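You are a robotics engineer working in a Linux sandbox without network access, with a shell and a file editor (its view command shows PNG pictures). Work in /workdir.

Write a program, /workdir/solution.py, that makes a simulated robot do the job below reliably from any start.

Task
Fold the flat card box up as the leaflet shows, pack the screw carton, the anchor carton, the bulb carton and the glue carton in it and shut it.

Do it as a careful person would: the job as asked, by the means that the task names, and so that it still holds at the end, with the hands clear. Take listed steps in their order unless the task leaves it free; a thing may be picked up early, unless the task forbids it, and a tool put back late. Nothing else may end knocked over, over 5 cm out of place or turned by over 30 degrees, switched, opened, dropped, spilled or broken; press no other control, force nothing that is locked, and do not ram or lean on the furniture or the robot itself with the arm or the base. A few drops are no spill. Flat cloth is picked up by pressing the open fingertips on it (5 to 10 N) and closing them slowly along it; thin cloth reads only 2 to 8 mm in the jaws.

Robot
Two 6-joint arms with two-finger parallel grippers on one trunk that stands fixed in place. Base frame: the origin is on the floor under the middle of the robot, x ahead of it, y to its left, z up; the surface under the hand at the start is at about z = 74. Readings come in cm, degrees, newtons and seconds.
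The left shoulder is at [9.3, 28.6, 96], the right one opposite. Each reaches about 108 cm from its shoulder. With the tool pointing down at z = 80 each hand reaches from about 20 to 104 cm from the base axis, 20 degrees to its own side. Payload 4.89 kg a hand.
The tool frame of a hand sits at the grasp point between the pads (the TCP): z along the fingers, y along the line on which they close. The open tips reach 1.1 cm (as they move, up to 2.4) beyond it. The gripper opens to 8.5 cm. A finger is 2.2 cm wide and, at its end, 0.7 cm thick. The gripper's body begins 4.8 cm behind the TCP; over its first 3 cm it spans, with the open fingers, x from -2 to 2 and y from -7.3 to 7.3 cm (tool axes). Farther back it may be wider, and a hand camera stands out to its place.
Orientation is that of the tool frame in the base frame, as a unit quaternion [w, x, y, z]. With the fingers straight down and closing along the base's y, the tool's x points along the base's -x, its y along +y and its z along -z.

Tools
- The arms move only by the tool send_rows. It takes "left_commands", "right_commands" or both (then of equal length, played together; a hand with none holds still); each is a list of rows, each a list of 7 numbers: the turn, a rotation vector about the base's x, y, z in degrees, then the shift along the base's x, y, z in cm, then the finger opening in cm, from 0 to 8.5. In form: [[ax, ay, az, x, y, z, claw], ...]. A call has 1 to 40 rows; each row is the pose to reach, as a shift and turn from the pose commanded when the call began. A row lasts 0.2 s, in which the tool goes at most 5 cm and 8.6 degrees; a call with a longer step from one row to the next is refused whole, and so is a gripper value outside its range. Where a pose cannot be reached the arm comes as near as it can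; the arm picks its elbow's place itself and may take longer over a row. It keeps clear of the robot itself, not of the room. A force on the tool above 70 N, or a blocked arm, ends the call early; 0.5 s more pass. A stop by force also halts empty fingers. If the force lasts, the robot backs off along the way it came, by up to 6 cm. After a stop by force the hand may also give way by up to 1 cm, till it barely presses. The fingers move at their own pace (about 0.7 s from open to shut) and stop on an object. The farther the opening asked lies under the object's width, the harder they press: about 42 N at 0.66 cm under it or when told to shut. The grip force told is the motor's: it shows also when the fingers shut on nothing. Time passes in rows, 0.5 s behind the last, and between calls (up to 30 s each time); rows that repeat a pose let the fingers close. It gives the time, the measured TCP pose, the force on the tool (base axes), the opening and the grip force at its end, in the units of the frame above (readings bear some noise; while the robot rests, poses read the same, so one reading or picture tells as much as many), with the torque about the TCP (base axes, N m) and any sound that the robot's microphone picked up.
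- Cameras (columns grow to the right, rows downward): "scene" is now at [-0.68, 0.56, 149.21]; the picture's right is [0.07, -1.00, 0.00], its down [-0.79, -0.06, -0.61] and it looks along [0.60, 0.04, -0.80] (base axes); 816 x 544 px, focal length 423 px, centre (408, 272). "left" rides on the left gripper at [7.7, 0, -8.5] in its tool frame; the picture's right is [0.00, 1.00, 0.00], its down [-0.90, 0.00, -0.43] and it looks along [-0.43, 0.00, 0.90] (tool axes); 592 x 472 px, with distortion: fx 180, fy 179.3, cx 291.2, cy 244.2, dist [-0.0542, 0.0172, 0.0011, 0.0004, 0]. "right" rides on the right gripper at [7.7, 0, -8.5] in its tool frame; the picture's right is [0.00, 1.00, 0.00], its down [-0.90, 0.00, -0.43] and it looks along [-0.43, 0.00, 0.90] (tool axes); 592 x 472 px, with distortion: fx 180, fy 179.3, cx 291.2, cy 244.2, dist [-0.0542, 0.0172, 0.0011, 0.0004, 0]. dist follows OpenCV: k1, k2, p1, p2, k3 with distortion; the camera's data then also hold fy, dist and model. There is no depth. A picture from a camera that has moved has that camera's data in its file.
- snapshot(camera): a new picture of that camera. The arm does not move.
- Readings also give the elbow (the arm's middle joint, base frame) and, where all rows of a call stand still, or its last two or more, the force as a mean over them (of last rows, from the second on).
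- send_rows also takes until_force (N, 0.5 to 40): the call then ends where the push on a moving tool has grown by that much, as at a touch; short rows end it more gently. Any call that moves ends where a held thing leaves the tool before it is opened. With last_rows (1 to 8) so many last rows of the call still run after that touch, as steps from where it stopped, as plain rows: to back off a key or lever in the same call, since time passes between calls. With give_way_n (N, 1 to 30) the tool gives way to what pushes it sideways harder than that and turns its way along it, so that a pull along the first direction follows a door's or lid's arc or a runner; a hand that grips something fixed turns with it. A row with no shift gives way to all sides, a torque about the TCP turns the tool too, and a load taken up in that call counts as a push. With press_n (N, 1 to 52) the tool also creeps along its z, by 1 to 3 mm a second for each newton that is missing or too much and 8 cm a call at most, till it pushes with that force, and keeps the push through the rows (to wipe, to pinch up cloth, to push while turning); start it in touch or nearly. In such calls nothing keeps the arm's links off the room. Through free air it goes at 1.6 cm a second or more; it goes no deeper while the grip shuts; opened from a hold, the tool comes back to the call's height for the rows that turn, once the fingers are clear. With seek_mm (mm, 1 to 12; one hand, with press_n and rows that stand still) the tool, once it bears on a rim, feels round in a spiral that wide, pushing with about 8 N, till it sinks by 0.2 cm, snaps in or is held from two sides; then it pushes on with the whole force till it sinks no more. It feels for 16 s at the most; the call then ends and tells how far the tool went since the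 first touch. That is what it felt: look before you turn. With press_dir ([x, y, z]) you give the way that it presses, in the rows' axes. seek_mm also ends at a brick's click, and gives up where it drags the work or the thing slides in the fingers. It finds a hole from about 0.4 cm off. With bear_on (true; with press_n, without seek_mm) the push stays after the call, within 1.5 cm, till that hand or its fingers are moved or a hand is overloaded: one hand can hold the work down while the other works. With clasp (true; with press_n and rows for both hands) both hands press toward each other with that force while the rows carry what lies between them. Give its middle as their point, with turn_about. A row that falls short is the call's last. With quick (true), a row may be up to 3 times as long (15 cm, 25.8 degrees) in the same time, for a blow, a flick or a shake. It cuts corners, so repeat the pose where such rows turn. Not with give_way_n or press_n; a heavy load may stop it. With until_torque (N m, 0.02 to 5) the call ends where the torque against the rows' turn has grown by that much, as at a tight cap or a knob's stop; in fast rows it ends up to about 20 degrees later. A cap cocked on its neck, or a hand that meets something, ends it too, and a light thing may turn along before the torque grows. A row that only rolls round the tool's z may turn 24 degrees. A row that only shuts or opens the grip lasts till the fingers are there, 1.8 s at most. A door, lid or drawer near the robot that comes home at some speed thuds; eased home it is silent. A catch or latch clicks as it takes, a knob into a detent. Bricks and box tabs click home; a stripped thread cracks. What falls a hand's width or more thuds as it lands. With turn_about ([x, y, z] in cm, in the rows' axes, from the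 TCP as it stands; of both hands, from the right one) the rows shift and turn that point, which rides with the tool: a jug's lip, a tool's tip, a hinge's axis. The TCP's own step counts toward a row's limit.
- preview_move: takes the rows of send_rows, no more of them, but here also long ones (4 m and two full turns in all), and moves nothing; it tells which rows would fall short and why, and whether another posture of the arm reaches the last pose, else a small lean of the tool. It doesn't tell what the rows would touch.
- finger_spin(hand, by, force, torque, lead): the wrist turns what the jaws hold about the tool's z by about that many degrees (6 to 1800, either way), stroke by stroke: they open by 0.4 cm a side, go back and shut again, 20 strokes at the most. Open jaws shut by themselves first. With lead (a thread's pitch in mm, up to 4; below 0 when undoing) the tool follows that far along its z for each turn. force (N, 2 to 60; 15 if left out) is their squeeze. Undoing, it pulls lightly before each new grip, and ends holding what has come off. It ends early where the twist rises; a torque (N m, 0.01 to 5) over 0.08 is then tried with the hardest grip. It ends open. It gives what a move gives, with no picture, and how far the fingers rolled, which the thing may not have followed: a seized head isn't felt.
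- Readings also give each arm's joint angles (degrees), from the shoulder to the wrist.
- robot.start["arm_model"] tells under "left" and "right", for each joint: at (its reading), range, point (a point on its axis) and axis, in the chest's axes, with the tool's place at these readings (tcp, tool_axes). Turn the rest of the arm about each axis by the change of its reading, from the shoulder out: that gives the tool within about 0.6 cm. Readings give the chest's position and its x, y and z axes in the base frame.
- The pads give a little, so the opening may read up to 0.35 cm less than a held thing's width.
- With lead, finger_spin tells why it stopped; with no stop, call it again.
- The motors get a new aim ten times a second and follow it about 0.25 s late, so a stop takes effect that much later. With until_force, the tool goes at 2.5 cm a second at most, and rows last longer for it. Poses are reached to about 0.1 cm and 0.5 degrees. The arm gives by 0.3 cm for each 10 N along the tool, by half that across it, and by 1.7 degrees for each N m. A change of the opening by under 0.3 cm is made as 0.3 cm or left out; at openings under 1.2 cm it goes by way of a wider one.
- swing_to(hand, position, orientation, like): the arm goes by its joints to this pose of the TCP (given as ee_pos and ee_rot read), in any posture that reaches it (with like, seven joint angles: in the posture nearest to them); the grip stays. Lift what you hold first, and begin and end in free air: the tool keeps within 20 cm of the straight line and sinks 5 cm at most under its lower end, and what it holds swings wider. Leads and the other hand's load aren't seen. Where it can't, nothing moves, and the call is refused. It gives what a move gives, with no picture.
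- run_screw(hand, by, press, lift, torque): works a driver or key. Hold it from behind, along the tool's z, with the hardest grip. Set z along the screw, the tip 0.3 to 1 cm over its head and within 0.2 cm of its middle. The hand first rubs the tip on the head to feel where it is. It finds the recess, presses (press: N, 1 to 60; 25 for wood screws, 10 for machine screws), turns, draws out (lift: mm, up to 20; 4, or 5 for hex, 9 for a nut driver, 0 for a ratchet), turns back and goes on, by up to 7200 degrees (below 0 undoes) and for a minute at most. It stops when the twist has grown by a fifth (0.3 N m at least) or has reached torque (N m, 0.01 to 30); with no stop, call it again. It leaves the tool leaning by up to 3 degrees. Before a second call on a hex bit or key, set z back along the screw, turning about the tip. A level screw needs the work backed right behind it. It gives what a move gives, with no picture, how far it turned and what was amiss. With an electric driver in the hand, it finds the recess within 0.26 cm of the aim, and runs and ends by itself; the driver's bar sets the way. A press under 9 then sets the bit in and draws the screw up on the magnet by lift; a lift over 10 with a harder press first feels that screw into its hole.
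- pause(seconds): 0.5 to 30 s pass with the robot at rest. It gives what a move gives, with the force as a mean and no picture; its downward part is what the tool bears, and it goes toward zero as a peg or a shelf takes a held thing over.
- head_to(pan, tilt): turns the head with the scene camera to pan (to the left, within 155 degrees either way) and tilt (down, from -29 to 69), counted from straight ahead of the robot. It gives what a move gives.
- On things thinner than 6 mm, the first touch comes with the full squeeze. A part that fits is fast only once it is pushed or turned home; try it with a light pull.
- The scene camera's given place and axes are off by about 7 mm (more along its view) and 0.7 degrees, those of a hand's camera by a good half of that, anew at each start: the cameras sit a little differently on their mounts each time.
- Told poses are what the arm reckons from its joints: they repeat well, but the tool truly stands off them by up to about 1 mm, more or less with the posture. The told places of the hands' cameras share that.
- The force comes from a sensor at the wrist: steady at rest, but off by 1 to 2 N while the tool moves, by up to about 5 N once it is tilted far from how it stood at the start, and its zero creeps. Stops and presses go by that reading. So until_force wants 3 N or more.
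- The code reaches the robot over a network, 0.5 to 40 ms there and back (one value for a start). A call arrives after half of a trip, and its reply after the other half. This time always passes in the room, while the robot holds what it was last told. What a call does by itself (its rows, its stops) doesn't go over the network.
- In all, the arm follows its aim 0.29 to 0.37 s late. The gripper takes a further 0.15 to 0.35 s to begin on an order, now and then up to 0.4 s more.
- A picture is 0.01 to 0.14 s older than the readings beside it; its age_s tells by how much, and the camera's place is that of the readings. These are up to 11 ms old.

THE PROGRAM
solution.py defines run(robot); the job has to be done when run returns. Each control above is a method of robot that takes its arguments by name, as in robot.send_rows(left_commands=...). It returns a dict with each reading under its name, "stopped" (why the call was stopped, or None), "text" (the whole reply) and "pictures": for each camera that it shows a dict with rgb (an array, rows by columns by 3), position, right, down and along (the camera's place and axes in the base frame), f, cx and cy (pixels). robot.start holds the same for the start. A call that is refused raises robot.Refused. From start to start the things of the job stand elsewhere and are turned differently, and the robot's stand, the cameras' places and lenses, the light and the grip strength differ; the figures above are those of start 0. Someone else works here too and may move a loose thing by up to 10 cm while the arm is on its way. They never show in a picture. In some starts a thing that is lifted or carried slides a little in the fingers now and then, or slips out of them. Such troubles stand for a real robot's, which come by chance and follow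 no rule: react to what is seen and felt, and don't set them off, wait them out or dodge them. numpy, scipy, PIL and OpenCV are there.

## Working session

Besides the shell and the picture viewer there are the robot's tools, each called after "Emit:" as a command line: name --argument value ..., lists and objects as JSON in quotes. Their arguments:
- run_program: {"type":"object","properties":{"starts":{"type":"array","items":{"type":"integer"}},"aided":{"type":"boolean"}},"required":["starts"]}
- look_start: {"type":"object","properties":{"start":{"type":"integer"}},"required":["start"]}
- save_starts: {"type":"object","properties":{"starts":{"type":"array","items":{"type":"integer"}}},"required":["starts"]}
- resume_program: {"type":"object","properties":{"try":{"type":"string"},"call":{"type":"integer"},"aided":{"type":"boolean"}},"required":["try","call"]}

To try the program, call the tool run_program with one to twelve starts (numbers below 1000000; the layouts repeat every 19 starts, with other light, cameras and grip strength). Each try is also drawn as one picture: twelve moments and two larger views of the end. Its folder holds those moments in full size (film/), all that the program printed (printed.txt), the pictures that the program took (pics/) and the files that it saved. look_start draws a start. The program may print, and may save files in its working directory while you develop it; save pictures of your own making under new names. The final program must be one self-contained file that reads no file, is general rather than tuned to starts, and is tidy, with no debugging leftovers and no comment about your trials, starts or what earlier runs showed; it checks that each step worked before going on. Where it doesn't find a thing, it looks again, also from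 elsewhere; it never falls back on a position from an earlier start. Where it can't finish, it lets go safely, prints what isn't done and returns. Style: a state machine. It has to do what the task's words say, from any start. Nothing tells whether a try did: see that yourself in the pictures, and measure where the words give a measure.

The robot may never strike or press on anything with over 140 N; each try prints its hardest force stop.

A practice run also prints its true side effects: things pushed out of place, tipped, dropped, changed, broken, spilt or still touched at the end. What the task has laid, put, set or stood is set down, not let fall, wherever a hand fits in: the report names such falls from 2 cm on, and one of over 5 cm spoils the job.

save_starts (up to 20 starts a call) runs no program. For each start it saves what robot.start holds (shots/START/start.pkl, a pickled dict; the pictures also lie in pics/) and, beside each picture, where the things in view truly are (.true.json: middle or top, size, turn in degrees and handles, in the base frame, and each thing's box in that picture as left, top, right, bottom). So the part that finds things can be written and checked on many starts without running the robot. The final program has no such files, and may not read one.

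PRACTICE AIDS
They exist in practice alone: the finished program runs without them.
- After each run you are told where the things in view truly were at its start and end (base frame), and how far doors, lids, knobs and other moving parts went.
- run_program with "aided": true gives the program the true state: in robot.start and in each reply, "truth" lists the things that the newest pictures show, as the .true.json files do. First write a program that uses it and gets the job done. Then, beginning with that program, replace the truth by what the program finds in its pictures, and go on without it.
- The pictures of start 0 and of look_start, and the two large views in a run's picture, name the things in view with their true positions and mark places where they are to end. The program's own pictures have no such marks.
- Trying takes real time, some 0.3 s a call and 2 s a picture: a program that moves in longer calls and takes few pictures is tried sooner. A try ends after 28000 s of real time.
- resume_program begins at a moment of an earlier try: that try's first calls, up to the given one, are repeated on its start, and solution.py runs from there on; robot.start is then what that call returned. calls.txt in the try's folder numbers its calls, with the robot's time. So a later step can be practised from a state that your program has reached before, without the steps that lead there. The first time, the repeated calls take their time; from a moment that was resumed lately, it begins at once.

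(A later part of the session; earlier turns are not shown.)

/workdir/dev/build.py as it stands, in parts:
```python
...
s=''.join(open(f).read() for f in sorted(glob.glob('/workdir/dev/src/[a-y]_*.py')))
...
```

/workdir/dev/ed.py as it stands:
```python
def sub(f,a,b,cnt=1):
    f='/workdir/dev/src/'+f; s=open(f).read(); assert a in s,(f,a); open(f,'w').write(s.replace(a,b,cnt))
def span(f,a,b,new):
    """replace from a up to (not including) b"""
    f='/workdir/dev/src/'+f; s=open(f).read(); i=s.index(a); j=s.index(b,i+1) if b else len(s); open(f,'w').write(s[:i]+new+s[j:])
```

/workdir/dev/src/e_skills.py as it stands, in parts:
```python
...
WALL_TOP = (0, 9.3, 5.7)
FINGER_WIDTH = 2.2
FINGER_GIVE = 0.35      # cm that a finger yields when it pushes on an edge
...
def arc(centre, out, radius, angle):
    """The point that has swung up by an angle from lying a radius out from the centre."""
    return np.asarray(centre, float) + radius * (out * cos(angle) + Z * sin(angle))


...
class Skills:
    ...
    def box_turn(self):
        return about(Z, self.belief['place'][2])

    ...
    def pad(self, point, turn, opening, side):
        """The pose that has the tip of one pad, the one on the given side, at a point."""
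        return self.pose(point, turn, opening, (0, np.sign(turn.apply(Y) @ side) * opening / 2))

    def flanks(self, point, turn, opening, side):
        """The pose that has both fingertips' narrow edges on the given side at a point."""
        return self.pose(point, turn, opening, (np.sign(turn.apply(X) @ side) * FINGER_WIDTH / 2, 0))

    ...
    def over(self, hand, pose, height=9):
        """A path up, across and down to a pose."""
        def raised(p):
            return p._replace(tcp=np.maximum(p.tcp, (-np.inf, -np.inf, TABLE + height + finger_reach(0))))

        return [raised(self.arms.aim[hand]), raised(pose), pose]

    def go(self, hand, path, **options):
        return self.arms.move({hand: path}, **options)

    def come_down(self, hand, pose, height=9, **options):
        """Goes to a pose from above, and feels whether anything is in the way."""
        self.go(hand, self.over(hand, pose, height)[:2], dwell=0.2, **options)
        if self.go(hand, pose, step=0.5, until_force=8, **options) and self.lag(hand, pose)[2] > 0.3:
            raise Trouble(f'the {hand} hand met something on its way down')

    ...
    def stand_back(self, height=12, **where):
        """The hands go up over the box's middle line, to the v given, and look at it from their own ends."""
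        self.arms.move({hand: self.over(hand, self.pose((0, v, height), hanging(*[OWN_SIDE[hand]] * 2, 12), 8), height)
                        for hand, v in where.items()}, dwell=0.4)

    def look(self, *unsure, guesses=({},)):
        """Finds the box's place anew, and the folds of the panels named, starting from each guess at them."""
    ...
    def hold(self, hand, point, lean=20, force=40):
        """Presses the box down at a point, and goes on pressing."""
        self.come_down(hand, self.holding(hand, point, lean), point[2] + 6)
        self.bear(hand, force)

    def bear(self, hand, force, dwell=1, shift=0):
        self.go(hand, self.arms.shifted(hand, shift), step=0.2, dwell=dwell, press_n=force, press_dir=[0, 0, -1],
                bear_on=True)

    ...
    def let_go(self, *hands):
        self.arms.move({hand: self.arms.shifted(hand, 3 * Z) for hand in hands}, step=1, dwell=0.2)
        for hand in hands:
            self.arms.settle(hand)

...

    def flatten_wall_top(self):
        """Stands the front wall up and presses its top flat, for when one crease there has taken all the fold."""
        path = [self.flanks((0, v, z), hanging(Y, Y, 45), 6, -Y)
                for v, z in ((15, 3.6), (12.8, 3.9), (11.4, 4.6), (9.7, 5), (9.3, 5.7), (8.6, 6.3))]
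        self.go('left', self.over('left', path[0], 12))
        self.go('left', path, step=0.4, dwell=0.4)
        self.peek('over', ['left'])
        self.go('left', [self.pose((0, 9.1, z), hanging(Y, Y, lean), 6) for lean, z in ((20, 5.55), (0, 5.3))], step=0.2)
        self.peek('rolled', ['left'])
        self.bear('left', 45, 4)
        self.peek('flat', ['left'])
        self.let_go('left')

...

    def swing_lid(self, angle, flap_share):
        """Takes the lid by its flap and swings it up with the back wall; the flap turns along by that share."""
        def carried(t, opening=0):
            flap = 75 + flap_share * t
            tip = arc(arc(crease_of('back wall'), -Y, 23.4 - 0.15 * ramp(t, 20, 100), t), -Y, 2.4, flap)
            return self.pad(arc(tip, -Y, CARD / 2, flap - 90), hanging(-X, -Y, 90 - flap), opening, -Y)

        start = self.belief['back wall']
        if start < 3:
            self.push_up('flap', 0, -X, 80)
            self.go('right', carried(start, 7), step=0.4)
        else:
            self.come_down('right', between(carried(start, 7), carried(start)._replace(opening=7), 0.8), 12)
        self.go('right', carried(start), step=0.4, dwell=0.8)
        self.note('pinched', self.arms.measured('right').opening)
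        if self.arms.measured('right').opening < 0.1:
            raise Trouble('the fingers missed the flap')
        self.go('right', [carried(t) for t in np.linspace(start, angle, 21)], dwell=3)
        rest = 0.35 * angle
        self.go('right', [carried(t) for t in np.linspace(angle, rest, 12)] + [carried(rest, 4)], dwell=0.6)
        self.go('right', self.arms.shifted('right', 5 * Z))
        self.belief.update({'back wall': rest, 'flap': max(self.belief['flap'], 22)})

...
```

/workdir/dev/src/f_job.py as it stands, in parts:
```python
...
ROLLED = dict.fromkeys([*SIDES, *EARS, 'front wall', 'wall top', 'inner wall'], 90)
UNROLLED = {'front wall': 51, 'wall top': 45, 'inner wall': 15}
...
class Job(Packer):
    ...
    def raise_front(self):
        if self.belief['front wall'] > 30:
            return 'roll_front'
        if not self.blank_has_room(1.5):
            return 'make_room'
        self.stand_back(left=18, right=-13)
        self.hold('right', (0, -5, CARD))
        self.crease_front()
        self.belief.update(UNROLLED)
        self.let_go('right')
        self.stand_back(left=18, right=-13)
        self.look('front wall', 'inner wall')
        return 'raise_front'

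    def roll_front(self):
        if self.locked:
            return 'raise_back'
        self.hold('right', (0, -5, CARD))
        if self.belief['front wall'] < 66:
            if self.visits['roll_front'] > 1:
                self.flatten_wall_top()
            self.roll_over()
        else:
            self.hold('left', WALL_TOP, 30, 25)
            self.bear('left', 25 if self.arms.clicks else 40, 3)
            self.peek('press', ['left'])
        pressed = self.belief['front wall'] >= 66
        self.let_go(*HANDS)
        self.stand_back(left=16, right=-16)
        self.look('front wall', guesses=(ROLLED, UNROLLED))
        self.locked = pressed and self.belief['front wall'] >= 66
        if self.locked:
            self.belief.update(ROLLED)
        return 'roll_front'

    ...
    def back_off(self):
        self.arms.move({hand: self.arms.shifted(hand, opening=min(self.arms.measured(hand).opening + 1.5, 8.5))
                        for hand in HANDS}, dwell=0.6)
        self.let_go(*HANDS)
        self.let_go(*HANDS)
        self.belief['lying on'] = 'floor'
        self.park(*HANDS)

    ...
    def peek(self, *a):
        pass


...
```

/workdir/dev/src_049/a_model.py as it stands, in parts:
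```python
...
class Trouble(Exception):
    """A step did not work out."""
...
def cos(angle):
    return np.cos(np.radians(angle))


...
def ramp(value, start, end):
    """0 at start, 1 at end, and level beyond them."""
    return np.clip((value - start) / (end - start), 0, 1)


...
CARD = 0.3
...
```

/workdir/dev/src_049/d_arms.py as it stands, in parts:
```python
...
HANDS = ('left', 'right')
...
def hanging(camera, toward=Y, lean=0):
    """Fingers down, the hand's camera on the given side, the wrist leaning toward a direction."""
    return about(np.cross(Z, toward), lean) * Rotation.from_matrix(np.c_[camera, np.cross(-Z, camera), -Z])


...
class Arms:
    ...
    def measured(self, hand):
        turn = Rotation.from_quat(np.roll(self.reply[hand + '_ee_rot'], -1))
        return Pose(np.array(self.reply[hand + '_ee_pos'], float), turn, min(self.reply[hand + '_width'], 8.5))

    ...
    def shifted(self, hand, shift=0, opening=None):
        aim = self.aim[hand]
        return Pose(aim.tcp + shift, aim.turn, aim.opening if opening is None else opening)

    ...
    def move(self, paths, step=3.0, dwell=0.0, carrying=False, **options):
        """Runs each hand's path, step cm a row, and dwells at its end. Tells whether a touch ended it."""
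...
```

```bash
cd /workdir/dev; ./L | cut -c1-200
```

```text
13:00:03
##### 053_start198
  . touch #199 L (1,-1,-1) 6.00 R (-5,3,39) 6.60 S+=91 S-=91 FE+=88 FE-=89 BE+=89 BE-=89 FW=52 WT=32 IW=80
  . up #201 L (2,1,-1) 6.00 R (-5,3,39) 6.53 FE+=90 FW=88
  . rise #203 L (-1,0,3) 6.05 R (-5,3,39) 6.55 FW=84
  . in #205 L (1,3,1) 6.05 R (-5,2,39) 6.55 FW=90
  . roll #207 L (0,6,5) 6.07 R (-5,2,39) 6.55 WT=43
  . bear #209 L (-4,0,29) 6.31 R (-5,2,39) 6.55 WT=73
  . near #213 L (-4,1,30) 6.36 R (-2,1,0) 6.12 WT=74
  . 7.5 #215 L (-3,1,30) 6.36 R (-3,0,-0) 5.93 WT=76 IW=85
  . 8.3 #217 L (-4,4,30) 6.36 R (-3,-7,1) 5.95 IW=92
  . 8.8 #219 L (-4,5,31) 6.41 R (-3,-15,1) 6.05 FW=89 WT=74 IW=97
  . 9.2 #221 L (-4,7,31) 6.43 R (-2,-19,0) 6.07 WT=72 IW=102
  . bear #223 L (-6,8,39) 6.72 R (-3,-17,0) 6.07 IW=104
  . back #225 L (-5,6,40) 6.55 R (-2,2,-0) 5.93 FW=90 WT=70 off(0.22,0.11,0.04)
  . free #228 L (1,-1,-0) 6.00 R (-3,1,-1) 5.93 FW=52 WT=42 IW=78 off(0.15,-0.32,0.04)
END #228 t=502
```

```bash
cd /workdir/dev
cat > x/seat.py <<'E'
def exp(s):
    s.hold('right', (0, -5, CARD))
    def at(v,z,lean): return s.flanks((0,v,z), hanging(Y,Y,lean), 6, -Y)
    def L(tag,v,z,lean=0,**k):
        s.go('left', at(v,z,lean), **{'step':0.4,'dwell':0.4,**k}); s.peek(tag,['left'])
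    s.go('left', s.over('left', at(15,3,30), 12))
    s.go('left',[at(12.3,3.2,30),at(9.85,4.4,30),at(9.9,5.9,30),at(8.6,6.3,30),at(8.2,5.9,15)],step=0.4)
    L('flat',8.2,4.8,15)
    s.let_go('right')
    def R(tag,v,z=1.7,**k):
        s.go('right', s.flanks((0,v,z), hanging(-Y,-Y,35), 6, Y), **{'step':0.4,'dwell':0.4,**k}); s.peek(tag,['right'])
    R('near',4,step=2); R('7.5',7.5); L('ease',8.3,6.0,15); R('8.3',8.3); R('8.8',8.8); R('9.2',9.2)
    s.bear('left',40,2); s.peek('bear',['left'])
    R('9.6',9.6);R('8.8',8.8)
    R('back',4); s.let_go(*HANDS); s.peek('free',['left'])
    raise SystemExit
E
python build.py peek resume=051_start198:roll_front:1 exp=seat
```

```text
resume /workdir/runs/051_start198 call 193
```

Emit:
resume_program --try "051_start198" --call 193 --aided true

```text
start 198: the program ran to its end; ended at 496 s after 32 calls; force stops 0; side effects: none; picture: runs/054_start198/film.png
truly, at the start (base frame, cm): flat card box middle [48.0, -17.6, 74.1], turned 154.0 degrees; screw carton middle [69.7, 31.1, 75.9], turned -36.0 degrees; flat card box inside top [47.9, -17.8, 74.3], turned 154.0 degrees; anchor carton middle [65.8, 25.0, 75.9], turned -33.0 degrees; bulb carton middle [61.9, 19.0, 76.2], turned -30.0 degrees; glue carton middle [58.0, 12.9, 75.8], turned -36.0 degrees; box leaflet middle [83.1, -19.2, 87.3], turned -100.0 degrees; flat card box left front ear middle [63.9, -11.9, 74.1], turned to -0.0 degrees (shut 90.0, open 0.0); flat card box left side middle [58.5, -22.9, 74.1], turned to -0.0 degrees (shut 90.0, open 0.0); goods board middle [63.8, 22.0, 74.4], turned -33.0 degrees; flat card box front wall middle [53.5, -6.7, 74.1], turned to -0.0 degrees (shut 90.0, open 0.0); flat card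 box wall top middle [54.7, -4.1, 74.1], turned to -0.0 degrees (shut 90.0, open 0.0); flat card box inner wall middle [56.0, -1.6, 74.1], turned to -0.0 degrees (shut 90.0, open 0.0); flat card box left back ear middle [53.0, -33.8, 74.1], turned to 0.0 degrees (shut 90.0, open 0.0); flat card box back wall middle [42.6, -28.6, 74.1], turned to -0.0 degrees (shut 90.0, open 0.0); flat card box right front ear middle [43.0, -1.5, 74.1], turned to -0.0 degrees (shut 90.0, open 0.0)
truly, at the end (base frame, cm): flat card box middle [51.2, -18.1, 74.2], turned 178.0 degrees; screw carton middle [69.7, 31.1, 75.9], turned -36.0 degrees; flat card box inside top [51.2, -18.3, 74.3], turned 178.0 degrees; anchor carton middle [65.8, 25.0, 75.9], turned -33.0 degrees; bulb carton middle [61.9, 19.0, 76.2], turned -30.0 degrees; glue carton middle [58.0, 12.9, 75.8], turned -36.0 degrees; flat card box inner wall middle [51.5, -7.2, 79.4], turned to 80.5 degrees (shut 90.0, open 0.0); flat card box wall top middle [51.5, -4.9, 78.2], turned to 32.4 degrees (shut 90.0, open 0.0); flat card box front wall middle [51.5, -6.7, 76.0], turned to 47.3 degrees (shut 90.0, open 0.0); flat card box right front ear middle [45.2, -8.5, 76.7], turned to 87.6 degrees (shut 90.0, open 0.0); flat card box right side middle [42.1, -17.9, 76.7], turned to 90.6 degrees (shut 90.0, open 0.0); flat card box left front ear middle [57.6, -8.8, 76.7], turned to 87.7 degrees (shut 90.0, open 0.0); flat card box left side middle [60.3, -18.3, 76.7], turned to 90.8 degrees (shut 90.0, open 0.0); flat card box right back ear middle [44.7, -27.3, 76.7], turned to 88.4 degrees (shut 90.0, open 0.0); flat card box left back ear middle [57.2, -27.7, 76.7], turned to 88.5 degrees (shut 90.0, open 0.0); flat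 card box back wall middle [50.9, -30.3, 74.2], turned to -0.2 degrees (shut 90.0, open 0.0)
truly, parts that move: flat card box left front ear turns from 90 (shut) to 0 (open) degrees: -0 at the start, -0 to 90.1 on the way, 87.7 at the end; flat card box left side turns from 90 (shut) to 0 (open) degrees: -0 at the start, -0 to 90.8 on the way, 90.8 at the end; flat card box front wall turns from 90 (shut) to 0 (open) degrees: -0 at the start, -0 to 90.5 on the way, 47.3 at the end; flat card box wall top turns from 90 (shut) to 0 (open) degrees: -0 at the start, -0 to 55.3 on the way, 32.4 at the end; flat card box inner wall turns from 90 (shut) to 0 (open) degrees: -0 at the start, -0 to 82.4 on the way, 80.5 at the end; flat card box left back ear turns from 90 (shut) to 0 (open) degrees: 0 at the start, 0 to 88.7 on the way, 88.5 at the end; flat card box back wall turns from 90 (shut) to 0 (open) degrees: -0 at the start, -2.2 to -0 on the way, -0.2 at the end; flat card box right front ear turns from 90 (shut) to 0 (open) degrees: -0 at the start, -0 to 90.1 on the way, 87.6 at the end
```

```bash
cd /workdir/dev; ./L | cut -c1-200
```

```text
13:04:17
##### 054_start198
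  . flat #200 L (-2,-0,23) 6.24 R (-5,4,38) 6.53 S+=91 S-=91 FE+=90 FE-=90 BE+=89 BE-=89 FW=90 WT=55 IW=80
  . near #204 L (-1,2,6) 6.07 R (-2,1,-0) 6.00 FW=74 WT=36 off(0.54,-1.2,-0.42)
  . 7.5 #206 L (0,6,6) 6.05 R (-3,-6,0) 6.05 FE+=89 FE-=89 FW=68 WT=38 IW=82 off(0.56,-1.2,-0.42)
  . ease #208 L (0,-1,-0) 6.00 R (-3,2,-1) 6.05 FW=52 WT=32 IW=80 off(0.58,-1,-0.26)
  . 8.3 #210 L (0,-1,-0) 6.00 R (-3,0,-0) 6.05  off(0.58,-1,-0.26)
  . 8.8 #212 L (0,-1,-0) 6.00 R (-2,1,0) 6.05  off(0.58,-0.71,-0.57)
  . 9.2 #214 L (0,-1,0) 6.00 R (-2,1,-0) 6.05  off(0.55,-0.31,-0.57)
  . bear #216 L (-4,6,40) 6.55 R (-2,1,0) 6.05 FW=48 WT=43 BW=-2 off(0.55,-0.31,-0.57) tilt2
  . 9.6 #218 L (-4,10,40) 6.55 R (-2,-8,-2) 6.05  off(0.57,-0.31,-0.73) tilt3
  . 8.8 #220 L (-4,7,40) 6.55 R (-2,2,-1) 6.05  off(0.57,-0.33,-0.87) tilt2
  . back #222 L (-3,6,40) 6.53 R (-3,3,0) 6.05 FW=47 off(0.63,-0.41,-0.57) tilt1
  . free #225 L (0,-0,-1) 6.07 R (-2,1,-1) 6.05 WT=32 BW=-0 off(0.55,-0.45,-0.42)
END #225 t=496
```

```bash
cd /workdir/dev
cat > x/seat2.py <<'E'
def exp(s):
    s.hold('right', (0, -5, CARD))
    U=-4
    def at(point, opening, lean):
        return s.pad(np.add(point,U*X), hanging(-X, Y, lean), opening, -Y)
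    def inside(gap):
        k, lean = ramp(gap, 20, 110), 35 * ramp(gap, 30, 108)
        radius = 3.7 - 0.4 * k + 0.75 * ramp(gap, 55, 30)
        point = arc(arc((0, 8.95 + 0.26 * k, 5.25 + 0.54 * k), -Y, radius, gap - 90), -Y, CARD / 2, gap)
        return at(point, (9.8 - point[1]) / cos(lean), lean)
    def squeezing(v, opening=0, lean=0):
        return s.pad((U, v, 0.8), hanging(-X, Y, lean), opening, Y)
    s.go('left', s.over('left', at((0, 16, 7), 4.7, 35), 12))
    s.go('left', [at((0, v, z), 4.7, 35) for v, z in ((13.9, 6.3), (11, 6.9), (8.5, 6.7), (6.1, 6.7))], step=0.8, dwell=0.4)
    s.go('left', [inside(gap) for gap in np.linspace(104, 20, 28)], dwell=0.6)
    s.go('left', squeezing(9.8, 3.5), dwell=0.6)
    for pose in (squeezing(9.8, 2), squeezing(9.8, 1.3), squeezing(9.3), squeezing(9.3, lean=10), squeezing(9.3)):
        s.go('left', pose, dwell=1)
    s.peek('shut',['left'])
    s.go('left', squeezing(9.3, lean=-8), dwell=1); s.peek('lean-',['left'])
    s.go('left', squeezing(9.3), dwell=1); s.peek('back',['left'])
    s.let_go('right')
    def R(v,z): return s.pose((5.5,v,z), hanging(X,-Y,35))
    s.go('right',[s.arms.shifted('right',6*Z), R(-5,9), R(9.3,8)],dwell=0.4); s.peek('above',['right','scene'])
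    s.go('right',R(9.5,5.9),step=0.4,dwell=0.4); s.peek('on',['right'])
    s.bear('right',40,2); s.peek('bear',['right','scene'])
    for pose in (squeezing(9.8,1.3), squeezing(9.3)):
        s.go('left', pose, dwell=1); s.peek('sq',['right'])
    s.let_go('right'); s.go('right',R(-5,9)); s.go('left', s.arms.shifted('left', opening=8.5), dwell=1); s.peek('free',['left'])
    raise SystemExit
E
python build.py peek resume=049_start198:roll_front exp=seat2
```

```text
resume /workdir/runs/049_start198 call 159
```

Emit:
resume_program --try "049_start198" --call 159 --aided true

```text
start 198: the program ran to its end; ended at 1399 s after 492 calls; force stops 0; side effects: none; picture: runs/055_start198/film.png
truly, at the start (base frame, cm): flat card box middle [48.0, -17.6, 74.1], turned 154.0 degrees; screw carton middle [69.7, 31.1, 75.9], turned -36.0 degrees; flat card box inside top [47.9, -17.8, 74.3], turned 154.0 degrees; anchor carton middle [65.8, 25.0, 75.9], turned -33.0 degrees; bulb carton middle [61.9, 19.0, 76.2], turned -30.0 degrees; glue carton middle [58.0, 12.9, 75.8], turned -36.0 degrees; box leaflet middle [83.1, -19.2, 87.3], turned -100.0 degrees; flat card box left front ear middle [63.9, -11.9, 74.1], turned to -0.0 degrees (shut 90.0, open 0.0); flat card box left side middle [58.5, -22.9, 74.1], turned to -0.0 degrees (shut 90.0, open 0.0); goods board middle [63.8, 22.0, 74.4], turned -33.0 degrees; flat card box front wall middle [53.5, -6.7, 74.1], turned to -0.0 degrees (shut 90.0, open 0.0); flat card box wall top middle [54.7, -4.1, 74.1], turned to -0.0 degrees (shut 90.0, open 0.0); flat card box inner wall middle [56.0, -1.6, 74.1], turned to -0.0 degrees (shut 90.0, open 0.0); flat card box left back ear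 middle [53.0, -33.8, 74.1], turned to 0.0 degrees (shut 90.0, open 0.0); flat card box back wall middle [42.6, -28.6, 74.1], turned to -0.0 degrees (shut 90.0, open 0.0); flat card box right front ear middle [43.0, -1.5, 74.1], turned to -0.0 degrees (shut 90.0, open 0.0)
truly, at the end (base frame, cm): flat card box back wall middle [50.0, -18.1, 76.7], turned to 87.5 degrees (shut 90.0, open 0.0); goods board middle [63.8, 22.0, 74.4], turned -33.0 degrees
truly, parts that move: flat card box left front ear turns from 90 (shut) to 0 (open) degrees: -0 at the start, -0 to 91.4 on the way, 89.6 at the end; flat card box left side turns from 90 (shut) to 0 (open) degrees: -0 at the start, -0 to 90.8 on the way, 89.9 at the end; flat card box front wall turns from 90 (shut) to 0 (open) degrees: -0 at the start, -0 to 90.6 on the way, 89.5 at the end; flat card box wall top turns from 90 (shut) to 0 (open) degrees: -0 at the start, -0 to 90.3 on the way, 80.8 at the end; flat card box inner wall turns from 90 (shut) to 0 (open) degrees: -0 at the start, -0 to 135.8 on the way, 98.3 at the end; flat card box left back ear turns from 90 (shut) to 0 (open) degrees: 0 at the start, 0 to 90 on the way, 89.4 at the end; flat card box back wall turns from 90 (shut) to 0 (open) degrees: -0 at the start, -0 to 90.5 on the way, 87.5 at the end; flat card box right front ear turns from 90 (shut) to 0 (open) degrees: -0 at the start, -0 to 91.5 on the way, 89.6 at the end
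```

```bash
cd /workdir/dev; ./L | cut -c1-200
```

```text
13:29:23
##### 055_start198
  . shut #174 L (1,2,-3) 0.91 R (-3,5,39) 6.60 S+=91 S-=91 FE+=90 FE-=90 BE+=89 BE-=89 FW=90 WT=58 IW=121
  . lean- #176 L (-2,8,-0) 1.25 R (-4,3,39) 6.65 WT=60 IW=120
  . back #178 L (2,-1,-0) 0.91 R (-4,3,39) 6.55 
   ! #181 ['right hand out of reach, approached as far as the arm can: row 15 (row 15: joint 6 at its end (1 is at the shoulder); short by 0.5']
Setback in finding the blank: a move ended early: out of reach
== recover #181 t=435
   ! #185 ['heard: thud']
  look #190 (48.8,-9.4,1.4) m0.02 S+=92 S-=92 FE+=91/88 FE-=88 BE+=92/88 BE-=96/88 FW=50 WT=60/33 IW=40/79 
== fold_sides #190 t=454
== fold_ears #190 t=454
== raise_front #190 t=454
== roll_front #190 t=454
  . over #196 L (3,1,1) 6.05 R (-6,1,38) 6.60 FE+=91 FE-=92 FW=90 WT=37
  . rolled #198 L (-1,5,10) 6.17 R (-5,-0,41) 6.36 WT=47
  . flat #200 L (-8,5,44) 8.81 R (-7,1,39) 6.67 FE+=90 FE-=90 WT=85 IW=77 off(0.21,-0.03,-0.16)
  . up #205 L (1,1,1) 4.87 R (-5,1,40) 6.55 FW=84 WT=46 IW=74 off(0.23,-0.03,-0.01)
  . 20 #208 L (1,0,-1) 2.59 R (-5,1,40) 6.55 FW=88 WT=58 IW=102 off(0.23,-0.05,-0.01)
  . shut #213 L (2,-2,-1) 0.91 R (-5,1,40) 6.55 FW=90 WT=63 IW=116 off(0.23,-0.03,-0.01)
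   rocked 0.91
   rocked 0.91
   rocked 0.91
   rocked 0.91
  look #229 (48.9,-9.4,1.7) m0.04 BE-=96/88 WT=60/42 IW=40/78 
  . over #235 L (0,2,1) 6.07 R (-6,3,38) 6.53 FE+=90 FW=90 WT=45
  . rolled #237 L (-2,0,6) 6.07 R (-5,3,38) 6.53 WT=60
  . flat #239 L (-8,6,44) 8.81 R (-5,1,39) 6.55 WT=86 IW=76
  . up #244 L (2,1,0) 4.63 R (-6,1,40) 6.60 FW=86 WT=47 IW=73
  . 20 #247 L (1,2,1) 2.47 R (-6,1,40) 6.60 FW=89 WT=61 IW=99
  . shut #252 L (3,-26,-11) 3.84 R (-6,15,41) 6.48 FW=86 WT=19 IW=119 off(0.17,0.41,0.25)
   rocked 0.91
   rocked 0.91
   rocked 0.96
   rocked 0.91
  look #269 (49,-9.3,2.4) m0.04 BE-=96/88 WT=60/40 IW=40/79 
  . over #275 L (1,2,1) 6.05 R (-5,4,39) 6.55 FE+=90 FW=90 WT=44
  . rolled #277 L (-1,2,8) 6.12 R (-5,4,39) 6.55 WT=55
  . flat #279 L (-7,6,45) 6.72 R (-4,3,38) 6.55 WT=85 IW=77
  . up #284 L (0,1,1) 4.80 R (-5,4,39) 6.55 FW=83 WT=46 IW=74
  . 20 #286 L (-1,0,1) 2.52 R (-5,3,39) 6.55 FW=88 WT=60 IW=100
  . shut #291 L (1,-2,0) 0.91 R (-6,2,39) 6.60 FW=90 WT=64 IW=116 off(0.2,-0.07,0.23)
   rocked 0.91
   rocked 0.91
   rocked 0.91
   rocked 0.91
  look #307 (49,-9.2,2.7) m0.04 BE-=96/88 WT=60/41 IW=40/79 
  . over #313 L (1,3,1) 6.07 R (-4,1,40) 6.60 FE+=90 FW=90 WT=45
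  . rolled #315 L (-1,2,7) 6.00 R (-5,1,40) 6.60 WT=65
  . flat #317 L (-8,6,44) 8.81 R (-5,1,39) 6.60 WT=84 off(0.2,-0.05,-0.12)
  . up #322 L (1,1,-1) 4.87 R (-6,1,40) 6.55 FW=84 WT=46 IW=74 off(0.2,-0.03,0.03)
  . 20 #324 L (-2,2,3) 2.35 R (-5,1,40) 6.55 FW=89 WT=60 IW=101 off(0.22,-0.03,0.03)
  . shut #329 L (2,-1,-1) 0.91 R (-6,1,40) 6.55 WT=63 IW=116 off(0.22,-0.03,0.03)
   rocked 0.91
   rocked 0.91
   rocked 0.91
   rocked 0.91
  look #345 (49.1,-9.2,3) m0.04 BE-=96/88 WT=60/42 IW=40/78 
  . over #351 L (1,1,1) 6.07 R (-6,3,38) 6.60 FE+=90 FW=90 WT=45
  . rolled #353 L (-1,1,6) 6.07 R (-6,3,38) 6.60 WT=60
  . flat #355 L (-9,5,46) 8.81 R (-5,1,40) 6.53 WT=87 IW=76
  . up #360 L (1,0,1) 4.87 R (-6,1,40) 6.55 FW=84 WT=48 IW=72
  . 20 #362 L (-1,0,2) 2.45 R (-6,1,39) 6.55 FW=89 WT=62 IW=98
  . shut #367 L (2,-2,-1) 0.91 R (-6,1,40) 6.55 WT=65 IW=115
   rocked 0.91
   rocked 0.91
   rocked 0.91
   rocked 0.91
  look #383 (49.2,-9.2,3) m0.04 BE-=96/88 WT=60/47 IW=40/73 
  . over #389 L (0,-0,1) 6.07 R (-6,1,39) 6.60 FE+=90 FW=90
  . rolled #391 L (-1,1,6) 6.07 R (-5,1,39) 6.60 WT=66
  . flat #393 L (-5,3,46) 8.81 R (-4,0,40) 6.31 WT=90 IW=71
  . up #398 L (1,1,1) 4.75 R (-5,1,40) 6.55 FW=84 WT=50 IW=69
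  . 20 #401 L (-1,0,1) 2.57 R (-5,1,40) 6.55 FW=89 WT=62 IW=97 off(0.2,-0.04,0.03)
  . shut #407 L (1,-2,1) 0.91 R (-5,0,40) 6.55 FW=90 WT=68 IW=112 off(0.24,-0.04,0.18)
   rocked 0.91
   rocked 0.91
   rocked 0.91
   rocked 0.91
  look #423 (49.3,-9.2,3.4) m0.04 BE-=96/88 FW=89 WT=90/70 IW=90/109 
   ! #429 ['heard: click, click']
  . press #431 L (-1,-1,26) 6.19 R (-5,4,39) 6.55 WT=81 IW=98
  look #437 (49.3,-9.2,3.5) m0.04 BE-=96/88 WT=90/81 IW=90/98 
== raise_back #437 t=962
   lift 0.04 0.70 16.53 0 (-0.61,-5.2,-0.1)
   pinched 0.29
  look #463 (49.4,-9.4,3.6) m0.05 WT=90/81 IW=90/98 BW=33 
== fold_lid_panels #463 t=1032
  look #470 (49.4,-9.6,3.9) tilt28 m0.04 WT=90/81 IW=90/98 BW=28 
   lift 0.06 0.70 14.30 0 (8.2,1.5,0.9)
   over (0.48,1.2,3.9)
  look #486 (49.4,-9.6,3.7) tilt28 m0.03 WT=90/81 IW=90/98 W+=96 
   lift 0.04 0.85 10.47 0.77 (-1.2,-3.1,0.8)
   over (-1.1,-2.1,2.8)
  look #503 (49.4,-9.5,3.8) tilt28 m0.04 WT=90/81 IW=90/98 LF=64 
   lift 0.01 1.01 17.60 0.12 (-7.8,1.4,0.7)
   over (-0.83,-0.45,4)
  look #520 (49.3,-9.5,4.1) off(0.21,-0.01,-0.33) tilt28 m0.03 WT=90/81 IW=90/98 W-=96 
  look #528 (49.2,-9,3.9) m0.04 WT=90/81 IW=90/98 BW=24 
== pack #528 t=1195
   screw (69.8,31.2,-35.8) f74.9 h2.0 m0.21
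   screw (69.7,30.9,144.7) f74.9 h2.0 m0.07
   screw (69.7,30.9,143.8) f74.9 h2.0 m0.09
   grip 3.96 7.00
  look #541 (49.3,-9,3.9) m0.03 WT=90/81 IW=90/98 
   down (0.01,0,-0.06) 3.96 6.50 (-0.05,-0.7,1)
   screw (46.7,-13.5,93.9) f74.3 h2.0 m0.12
   bulb (61.4,18.9,144.4) f74.9 h2.6 m0.33
   bulb (61.8,18.8,-30) f74.9 h2.6 m0.05
   bulb (61.8,18.9,-30.3) f74.9 h2.6 m0.04
   grip 2.57 6.70
  look #560 (49.3,-9,3.9) m0.04 WT=90/81 IW=90/98 
   down (-0.08,0.01,-0.06) 2.57 6.90 (-0.01,-0.2,0.1)
   bulb (52.7,-12.6,94.5) f74.3 h2.6 m0.08
   anchor (64.7,25.3,150.9) f74.9 h6.0 m0.42
   anchor (63.3,26.1,61.4) f74.9 h6.0 m1.48
   anchor (65.9,24.9,-33.5) f74.9 h2.0 m0.06
   anchor (63.4,26.3,61) f74.9 h6.0 m1.33
   grip 3.96 7.70
  look #581 (49.2,-9,3.9) m0.03 WT=90/81 IW=90/98 
   down (0.02,0.02,-0.17) 3.96 7.80 (0.59,-1.6,1.1)
   anchor (51.6,-5.1,95.6) f74.3 h2.0 m0.07
   glue (57.9,12.9,144.4) f74.9 h1.8 m0.11
   glue (57.9,12.8,-35.9) f74.9 h1.8 m0.08
   glue (58,12.8,-35.8) f74.9 h1.8 m0.07
   grip 2.76 6.80
  look #600 (49.2,-9,3.9) m0.03 WT=90/81 IW=90/98 
   down (0.02,0,-0.14) 2.76 6.90 (-0.05,-0.8,0.9)
   glue (45.7,-6.3,95.5) f74.3 h1.8 m0.04
== shut #606 t=1332
  look #617 (49.3,-8.9,4.1) m0.07 WT=90/81 IW=90/98 
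  look #621 (49.4,-8.6,4) m0.06 WT=90/81 
  . tuck #626 L (1,1,0) 5.95 R (-1,-1,1) 6.91 BW=86 LID=75 LF=108 off(-0,0.23,-0.15)
  . 170 #629 L (2,0,0) 5.93 R (-3,0,4) 6.72 LID=80 LF=104 off(0.04,0.24,0.09)
  . 176 #632 L (2,1,-0) 5.93 R (-2,-0,7) 6.67 LID=84 LF=99
  . shut #637 L (1,-2,1) 5.93 R (-1,-0,1) 6.53 LID=89 LF=90 off(-0,0.26,-0.08)
  . flush #641 L (-0,-0,6) 5.95 R (-1,1,-0) 6.53 LID=92 LF=88 off(0,0.3,-0.22)
  look #647 (49.3,-8.4,4.1)  m0.03 WT=90/81 IW=90/98 BW=88 LID=89/92 
The box is folded, packed and shut.
END #651 t=1399
```

```bash
cd /workdir/dev
python - <<'E'
s=open('x/seat2.py').read()
s=s.replace('U=-4','U=-5')
s=s[:s.index("    s.go('left', squeezing(9.3, lean=-8)")]+'''    s.let_go('right')
    def R(v,z): return s.flanks((6.5,v,z), hanging(-Y,-Y,30),0,-Y)
    s.come_down('right',R(8.6,5.7),8); s.peek('on',['right','scene'])
    s.bear('right',30,2); s.peek('bear',['right'])
    for pose in (squeezing(9.8,1.3), squeezing(9.3)):
        s.go('left', pose, dwell=1); s.peek('sq',['right'])
    s.let_go('right'); s.go('right',R(-5,9)); s.go('left', s.arms.shifted('left', opening=8.5), dwell=1); s.peek('free',['left'])
    raise SystemExit
'''
open('x/seat2.py','w').write(s)
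E
python build.py peek resume=049_start198:roll_front exp=seat2 stop=recover
```

```text
resume /workdir/runs/049_start198 call 159
```

Emit:
resume_program --try "049_start198" --call 159 --aided true

```text
start 198: the program ran to its end; ended at 442 s after 29 calls; force stops 0; side effects: none; picture: runs/056_start198/film.png
truly, at the start (base frame, cm): flat card box middle [48.0, -17.6, 74.1], turned 154.0 degrees; screw carton middle [69.7, 31.1, 75.9], turned -36.0 degrees; flat card box inside top [47.9, -17.8, 74.3], turned 154.0 degrees; anchor carton middle [65.8, 25.0, 75.9], turned -33.0 degrees; bulb carton middle [61.9, 19.0, 76.2], turned -30.0 degrees; glue carton middle [58.0, 12.9, 75.8], turned -36.0 degrees; box leaflet middle [83.1, -19.2, 87.3], turned -100.0 degrees; flat card box left front ear middle [63.9, -11.9, 74.1], turned to -0.0 degrees (shut 90.0, open 0.0); flat card box left side middle [58.5, -22.9, 74.1], turned to -0.0 degrees (shut 90.0, open 0.0); goods board middle [63.8, 22.0, 74.4], turned -33.0 degrees; flat card box front wall middle [53.5, -6.7, 74.1], turned to -0.0 degrees (shut 90.0, open 0.0); flat card box wall top middle [54.7, -4.1, 74.1], turned to -0.0 degrees (shut 90.0, open 0.0); flat card box inner wall middle [56.0, -1.6, 74.1], turned to -0.0 degrees (shut 90.0, open 0.0); flat card box left back ear middle [53.0, -33.8, 74.1], turned to 0.0 degrees (shut 90.0, open 0.0); flat card box back wall middle [42.6, -28.6, 74.1], turned to -0.0 degrees (shut 90.0, open 0.0); flat card box right front ear middle [43.0, -1.5, 74.1], turned to -0.0 degrees (shut 90.0, open 0.0)
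truly, at the end (base frame, cm): flat card box middle [50.8, -17.6, 74.2], turned 179.0 degrees; screw carton middle [69.7, 31.1, 75.9], turned -36.0 degrees; flat card box inside top [50.8, -17.8, 74.3], turned 179.0 degrees; anchor carton middle [65.8, 25.0, 75.9], turned -33.0 degrees; bulb carton middle [61.9, 19.0, 76.2], turned -30.0 degrees; glue carton middle [58.0, 12.9, 75.8], turned -36.0 degrees; flat card box right front ear middle [44.8, -8.1, 76.7], turned to 88.9 degrees (shut 90.0, open 0.0); flat card box front wall middle [51.0, -6.4, 76.2], turned to 52.3 degrees (shut 90.0, open 0.0); flat card box inner wall middle [51.0, -7.3, 79.3], turned to 78.1 degrees (shut 90.0, open 0.0); flat card box wall top middle [51.0, -4.9, 78.5], turned to 39.2 degrees (shut 90.0, open 0.0); flat card box left back ear middle [56.8, -27.1, 76.7], turned to 88.6 degrees (shut 90.0, open 0.0); flat card box right side middle [41.6, -17.4, 76.7], turned to 90.7 degrees (shut 90.0, open 0.0); flat card box left side middle [59.9, -17.8, 76.7], turned to 90.7 degrees (shut 90.0, open 0.0); flat card box left front ear middle [57.1, -8.3, 76.7], turned to 88.1 degrees (shut 90.0, open 0.0); flat card box back wall middle [50.5, -29.9, 74.2], turned to -0.0 degrees (shut 90.0, open 0.0); flat card box right back ear middle [44.3, -26.9, 76.7], turned to 88.4 degrees (shut 90.0, open 0.0)
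truly, parts that move: flat card box left front ear turns from 90 (shut) to 0 (open) degrees: -0 at the start, -0 to 90.1 on the way, 88.1 at the end; flat card box left side turns from 90 (shut) to 0 (open) degrees: -0 at the start, -0 to 90.7 on the way, 90.7 at the end; flat card box front wall turns from 90 (shut) to 0 (open) degrees: -0 at the start, -0 to 90.6 on the way, 52.3 at the end; flat card box wall top turns from 90 (shut) to 0 (open) degrees: -0 at the start, -0 to 70.9 on the way, 39.2 at the end; flat card box inner wall turns from 90 (shut) to 0 (open) degrees: -0 at the start, -0 to 135.9 on the way, 78.1 at the end; flat card box left back ear turns from 90 (shut) to 0 (open) degrees: 0 at the start, 0 to 88.7 on the way, 88.6 at the end; flat card box back wall turns from 90 (shut) to 0 (open) degrees: -0 at the start, -0.5 to 0.1 on the way, -0 at the end; flat card box right front ear turns from 90 (shut) to 0 (open) degrees: -0 at the start, -0 to 90.1 on the way, 88.9 at the end
```

```bash
cd /workdir/dev; ./L | cut -c1-200 | head -30
```

```text
13:31:33
##### 056_start198
  . shut #172 L (1,1,-3) 0.91 R (-5,3,39) 6.60 S+=91 S-=91 FE+=90 FE-=90 BE+=89 BE-=89 FW=90 WT=58 IW=121
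  . on #178 L (-0,-0,-1) 0.91 R (-2,1,-0) 0.00 
  . bear #180 L (2,0,-0) 0.91 R (-6,-0,28) 0.00 WT=60 IW=119
  . sq #182 L (0,-1,0) 1.39 R (-7,-3,29) 0.00 WT=71 IW=103
  . sq #184 L (2,0,1) 0.91 R (-7,-3,31) 0.00 IW=109 off(0.21,-0.06,0.2)
  . free #188 L (-1,-0,-1) 8.52 R (-3,2,-1) 0.00 FE+=88 FW=52 WT=39 IW=78
END #188 t=442
```

```bash
cd /workdir/dev
sed -i "s/s.bear('right',30,2)/s.bear('right',45,2)/; s/for pose in (squeezing(9.8,1.3), squeezing(9.3)):/for pose in (squeezing(9.8,1.3), squeezing(9.75,0.8), squeezing(9.8,1.3), squeezing(9.3), squeezing(9.8,1.3)):/; s/s.peek('sq',/s.peek(f\"sq{s.arms.reply['left_grip_force']}\",/" x/seat2.py
python build.py peek resume=049_start198:roll_front exp=seat2 stop=recover
```

```text
resume /workdir/runs/049_start198 call 159
```

Emit:
resume_program --try "049_start198" --call 159 --aided true

```text
start 198: the program ran to its end; ended at 446 s after 35 calls; force stops 0; side effects: none; picture: runs/057_start198/film.png
truly, at the start (base frame, cm): flat card box middle [48.0, -17.6, 74.1], turned 154.0 degrees; screw carton middle [69.7, 31.1, 75.9], turned -36.0 degrees; flat card box inside top [47.9, -17.8, 74.3], turned 154.0 degrees; anchor carton middle [65.8, 25.0, 75.9], turned -33.0 degrees; bulb carton middle [61.9, 19.0, 76.2], turned -30.0 degrees; glue carton middle [58.0, 12.9, 75.8], turned -36.0 degrees; box leaflet middle [83.1, -19.2, 87.3], turned -100.0 degrees; flat card box left front ear middle [63.9, -11.9, 74.1], turned to -0.0 degrees (shut 90.0, open 0.0); flat card box left side middle [58.5, -22.9, 74.1], turned to -0.0 degrees (shut 90.0, open 0.0); goods board middle [63.8, 22.0, 74.4], turned -33.0 degrees; flat card box front wall middle [53.5, -6.7, 74.1], turned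 to -0.0 degrees (shut 90.0, open 0.0); flat card box wall top middle [54.7, -4.1, 74.1], turned to -0.0 degrees (shut 90.0, open 0.0); flat card box inner wall middle [56.0, -1.6, 74.1], turned to -0.0 degrees (shut 90.0, open 0.0); flat card box left back ear middle [53.0, -33.8, 74.1], turned to 0.0 degrees (shut 90.0, open 0.0); flat card box back wall middle [42.6, -28.6, 74.1], turned to -0.0 degrees (shut 90.0, open 0.0); flat card box right front ear middle [43.0, -1.5, 74.1], turned to -0.0 degrees (shut 90.0, open 0.0)
truly, at the end (base frame, cm): flat card box middle [50.8, -17.7, 74.2], turned 179.0 degrees; screw carton middle [69.7, 31.1, 75.9], turned -36.0 degrees; flat card box inside top [50.8, -17.9, 74.3], turned 179.0 degrees; anchor carton middle [65.8, 25.0, 75.9], turned -33.0 degrees; bulb carton middle [61.9, 19.0, 76.2], turned -30.0 degrees; glue carton middle [58.0, 12.9, 75.8], turned -36.0 degrees; flat card box inner wall middle [50.9, -8.8, 76.7], turned to 85.6 degrees (shut 90.0, open 0.0); flat card box front wall middle [50.9, -8.0, 76.7], turned to 89.5 degrees (shut 90.0, open 0.0); flat card box wall top middle [50.9, -8.4, 79.2], turned to 93.5 degrees (shut 90.0, open 0.0); flat card box left back ear middle [57.0, -27.2, 76.7], turned to 88.7 degrees (shut 90.0, open 0.0); flat card box right side middle [41.7, -17.6, 76.7], turned to 90.7 degrees (shut 90.0, open 0.0); flat card box left side middle [59.9, -17.8, 76.7], turned to 90.7 degrees (shut 90.0, open 0.0); flat card box left front ear middle [57.1, -8.5, 76.7], turned to 89.6 degrees (shut 90.0, open 0.0); flat card box back wall middle [50.7, -30.0, 74.2], turned to -0.2 degrees (shut 90.0, open 0.0); flat card box right back ear middle [44.4, -27.0, 76.7], turned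 to 88.6 degrees (shut 90.0, open 0.0); flat card box left lid wing middle [61.2, -42.1, 74.2], turned to 0.0 degrees (shut 90.0, open 0.0)
truly, parts that move: flat card box left front ear turns from 90 (shut) to 0 (open) degrees: -0 at the start, -0 to 90.1 on the way, 89.6 at the end; flat card box left side turns from 90 (shut) to 0 (open) degrees: -0 at the start, -0 to 90.7 on the way, 90.7 at the end; flat card box front wall turns from 90 (shut) to 0 (open) degrees: -0 at the start, -0 to 90.6 on the way, 89.5 at the end; flat card box wall top turns from 90 (shut) to 0 (open) degrees: -0 at the start, -0 to 95.2 on the way, 93.5 at the end; flat card box inner wall turns from 90 (shut) to 0 (open) degrees: -0 at the start, -0 to 136.1 on the way, 85.6 at the end; flat card box left back ear turns from 90 (shut) to 0 (open) degrees: 0 at the start, 0 to 88.7 on the way, 88.7 at the end; flat card box back wall turns from 90 (shut) to 0 (open) degrees: -0 at the start, -0.6 to 0.3 on the way, -0.2 at the end; flat card box right front ear turns from 90 (shut) to 0 (open) degrees: -0 at the start, -0 to 90.1 on the way, 89.6 at the end
```

```bash
cd /workdir/dev; ./L | cut -c1-200 | head -30
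```

```text
13:33:39
##### 057_start198
  . shut #172 L (1,2,-2) 0.91 R (-5,2,39) 6.60 S+=91 S-=91 FE+=90 FE-=90 BE+=89 BE-=89 FW=90 WT=58 IW=121
  . on #178 L (0,-0,-1) 0.91 R (-2,2,-1) 0.00 
  . bear #180 L (4,0,-1) 0.91 R (-10,-2,46) 0.00 WT=63 IW=117
   ! #181 ['heard: click, click']
  . sq0.1 #182 L (0,-0,-1) 1.32 R (-9,-3,44) 0.00 WT=95 IW=85
  . sq13.4 #184 L (-1,-0,-0) 0.96 R (-9,-3,44) 0.00  off(0.21,-0.06,0.2)
  . sq0.9 #186 L (0,1,-0) 1.27 R (-9,-2,44) 0.00  off(0.23,-0.06,0.36)
  . sq24.3 #188 L (-0,2,-1) 0.91 R (-9,-3,44) 0.00  off(0.25,-0.06,0.36)
  . sq0.0 #190 L (-0,-0,-1) 1.32 R (-8,-3,44) 0.00  off(0.25,-0.06,0.36)
  . free #194 L (-0,-0,-0) 8.52 R (-2,2,-1) 0.00 WT=94 off(0.21,-0.04,0.66)
END #194 t=446
```

```bash
cd /workdir/dev
python - <<'E'
from ed import *
span('e_skills.py','    def flatten_wall_top','    def swing_lid','''    def squeezing(self, opening, lean=0):
        """The left hand's pose with its fingers down both faces of the rolled front wall."""
        return self.pad((ROLL_AT, 9.8 if opening else 9.3, 0.8), hanging(-X, Y, lean), opening, Y)

    def roll_over(self):
        """Rolls the front wall over the ears, and ends with the left hand round it."""
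        def at(point, opening, lean):
            return self.pad(point + ROLL_AT * X, hanging(-X, Y, lean), opening, -Y)

        def inside(gap):
            """The inner finger on the inner wall, which is this angle off the front wall; the outer one backs that."""
            k, lean = ramp(gap, 20, 110), 35 * ramp(gap, 30, 108)
            radius = 3.7 - 0.4 * k + 0.75 * ramp(gap, 55, 30)
            point = arc(arc((0, 8.95 + 0.26 * k, 5.25 + 0.54 * k), -Y, radius, gap - 90), -Y, CARD / 2, gap)
            return at(point, (9.8 - point[1]) / cos(lean), lean)

        self.go('left', self.over('left', at((0, 16, 7), 4.7, 35), 12))
        self.go('left', [at((0, v, z), 4.7, 35) for v, z in ((13.9, 6.3), (11, 6.9), (8.5, 6.7), (6.1, 6.7))],
                step=0.8, dwell=0.4)
        self.peek('up', ['left'])
        self.go('left', [inside(gap) for gap in np.linspace(104, 20, 28)], dwell=0.6)
        self.go('left', self.squeezing(3.5), dwell=0.6)

    def seat_tabs(self):
        """The left hand keeps the rolled wall shut while the right one presses its top till the tabs click home."""
        for opening, lean in ((2, 0), (1.3, 0), (0, 0), (0, 10), (0, 0)):
            self.go('left', self.squeezing(opening, lean), dwell=1)
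        self.peek('shut', ['left'])
        if not 0.6 < self.arms.measured('left').opening < 1.6:
            raise Trouble('the fingers have not got the rolled wall')
        self.let_go('right')
        self.come_down('right', self.flanks((6.5, 8.6, 5.7), hanging(-Y, -Y, 30), 0, -Y), 8)
        for force in (45, 52, 52):
            self.bear('right', force)
            self.go('left', self.squeezing(1.3), dwell=1.4)     # lets the inner wall slide down
            self.peek('seat', ['right'])
            if self.arms.clicks:
                break
            self.go('left', self.squeezing(0), dwell=1)
        self.let_go('right')
        self.go('left', self.arms.shifted('left', self.box_turn().apply(Y), 8.5), step=0.5, dwell=0.6)
        self.go('left', self.arms.shifted('left', 10 * Z), step=1.5)

''')
sub('e_skills.py',"FINGER_WIDTH = 2.2","ROLL_AT = -5            # the u at which the front wall is rolled, leaving room for the other hand\nFINGER_WIDTH = 2.2")
span('f_job.py',"        self.hold('right', (0, -5, CARD))\n        if self.belief['front wall'] < 66:","        if self.locked:\n            self.belief.update(ROLLED)",'''        self.hold('right', (0, -5, CARD))
        if self.belief['front wall'] < 66:
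            self.roll_over()
        else:
            self.come_down('left', self.pose((ROLL_AT, 9.3, 0.8), hanging(-X), 4))
        self.seat_tabs()
        self.stand_back(left=16, right=-16)
        self.look('front wall', guesses=(ROLLED, UNROLLED))
        self.locked = self.arms.clicks > 0 and self.belief['front wall'] >= 66
''')
sub('f_job.py','''        self.arms.move({hand: self.arms.shifted(hand, opening=min(self.arms.measured(hand).opening + 1.5, 8.5))
''','''        wider = 1.5 if self.locked else 8.5
        self.arms.move({hand: self.arms.shifted(hand, opening=min(self.arms.measured(hand).opening + wider, 8.5))
''')
E
sed -n '/== pack/,$p' ../runs/049_start204/log.txt | grep -v -E "look|==|down" | cut -c1-100 | head -34
```

```text
   screw (70.1,38.1,153.8) f74.9 h2.0 m0.22
   screw (70.1,37.9,-28.5) f74.9 h2.0 m0.09
   screw (70.1,37.9,151.0) f74.9 h2.0 m0.09
   grip 3.96 7.90
   screw (50.1,-15.9,93.5) f74.3 h2.0 m0.12
   bulb (63.6,25.1,-23.4) f74.9 h2.6 m0.17
   bulb (63.9,25.0,-22.6) f74.9 h2.6 m0.05
   bulb (62.3,22.5,160.0) f74.9 h2.6 m0.20
   bulb (62.5,22.3,156.4) f74.9 h2.6 m0.05
   bulb (62.3,22.3,157.1) f74.9 h2.6 m0.06
   bulb (62.4,22.3,156.8) f74.9 h2.6 m0.06
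   bulb (62.4,22.3,156.6) f74.9 h2.6 m0.03
   bulb (62.4,22.3,-23.1) f74.9 h2.6 m0.06
   bulb (62.4,22.3,-23.4) f74.9 h2.6 m0.06
   bulb (62.5,22.3,-23.1) f74.9 h2.6 m0.04
   bulb (62.3,22.3,157.0) f74.9 h2.6 m0.05
   bulb (62.5,22.3,-23.3) f74.9 h2.6 m0.06
   bulb (62.4,22.3,-23.5) f74.9 h2.6 m0.04
   bulb (62.3,22.3,156.9) f74.9 h2.6 m0.05
   bulb (62.4,22.3,-23.5) f74.9 h2.6 m0.05
   bulb (62.5,22.3,156.3) f74.9 h2.6 m0.04
   bulb (62.3,22.3,-23.1) f74.9 h2.6 m0.06
   bulb (62.4,22.3,-23.2) f74.9 h2.6 m0.06
   bulb (62.5,22.3,-23.5) f74.9 h2.6 m0.05
   bulb (62.4,22.3,-23.0) f74.9 h2.6 m0.06
   bulb (62.4,22.3,156.5) f74.9 h2.6 m0.06
   bulb (62.4,22.3,-23.5) f74.9 h2.6 m0.04
   bulb (62.3,22.4,156.8) f74.9 h2.6 m0.06
   bulb (62.4,22.3,-23.3) f74.9 h2.6 m0.05
   bulb (62.4,22.3,-23.4) f74.9 h2.6 m0.03
   grip 2.57 7.20
   bulb (56.2,-15.2,94.0) f74.3 h2.6 m0.08
   anchor (65.9,31.5,155.0) f74.9 h6.0 m0.24
   anchor (67.0,31.4,-24.8) f74.9 h2.0 m0.09
```

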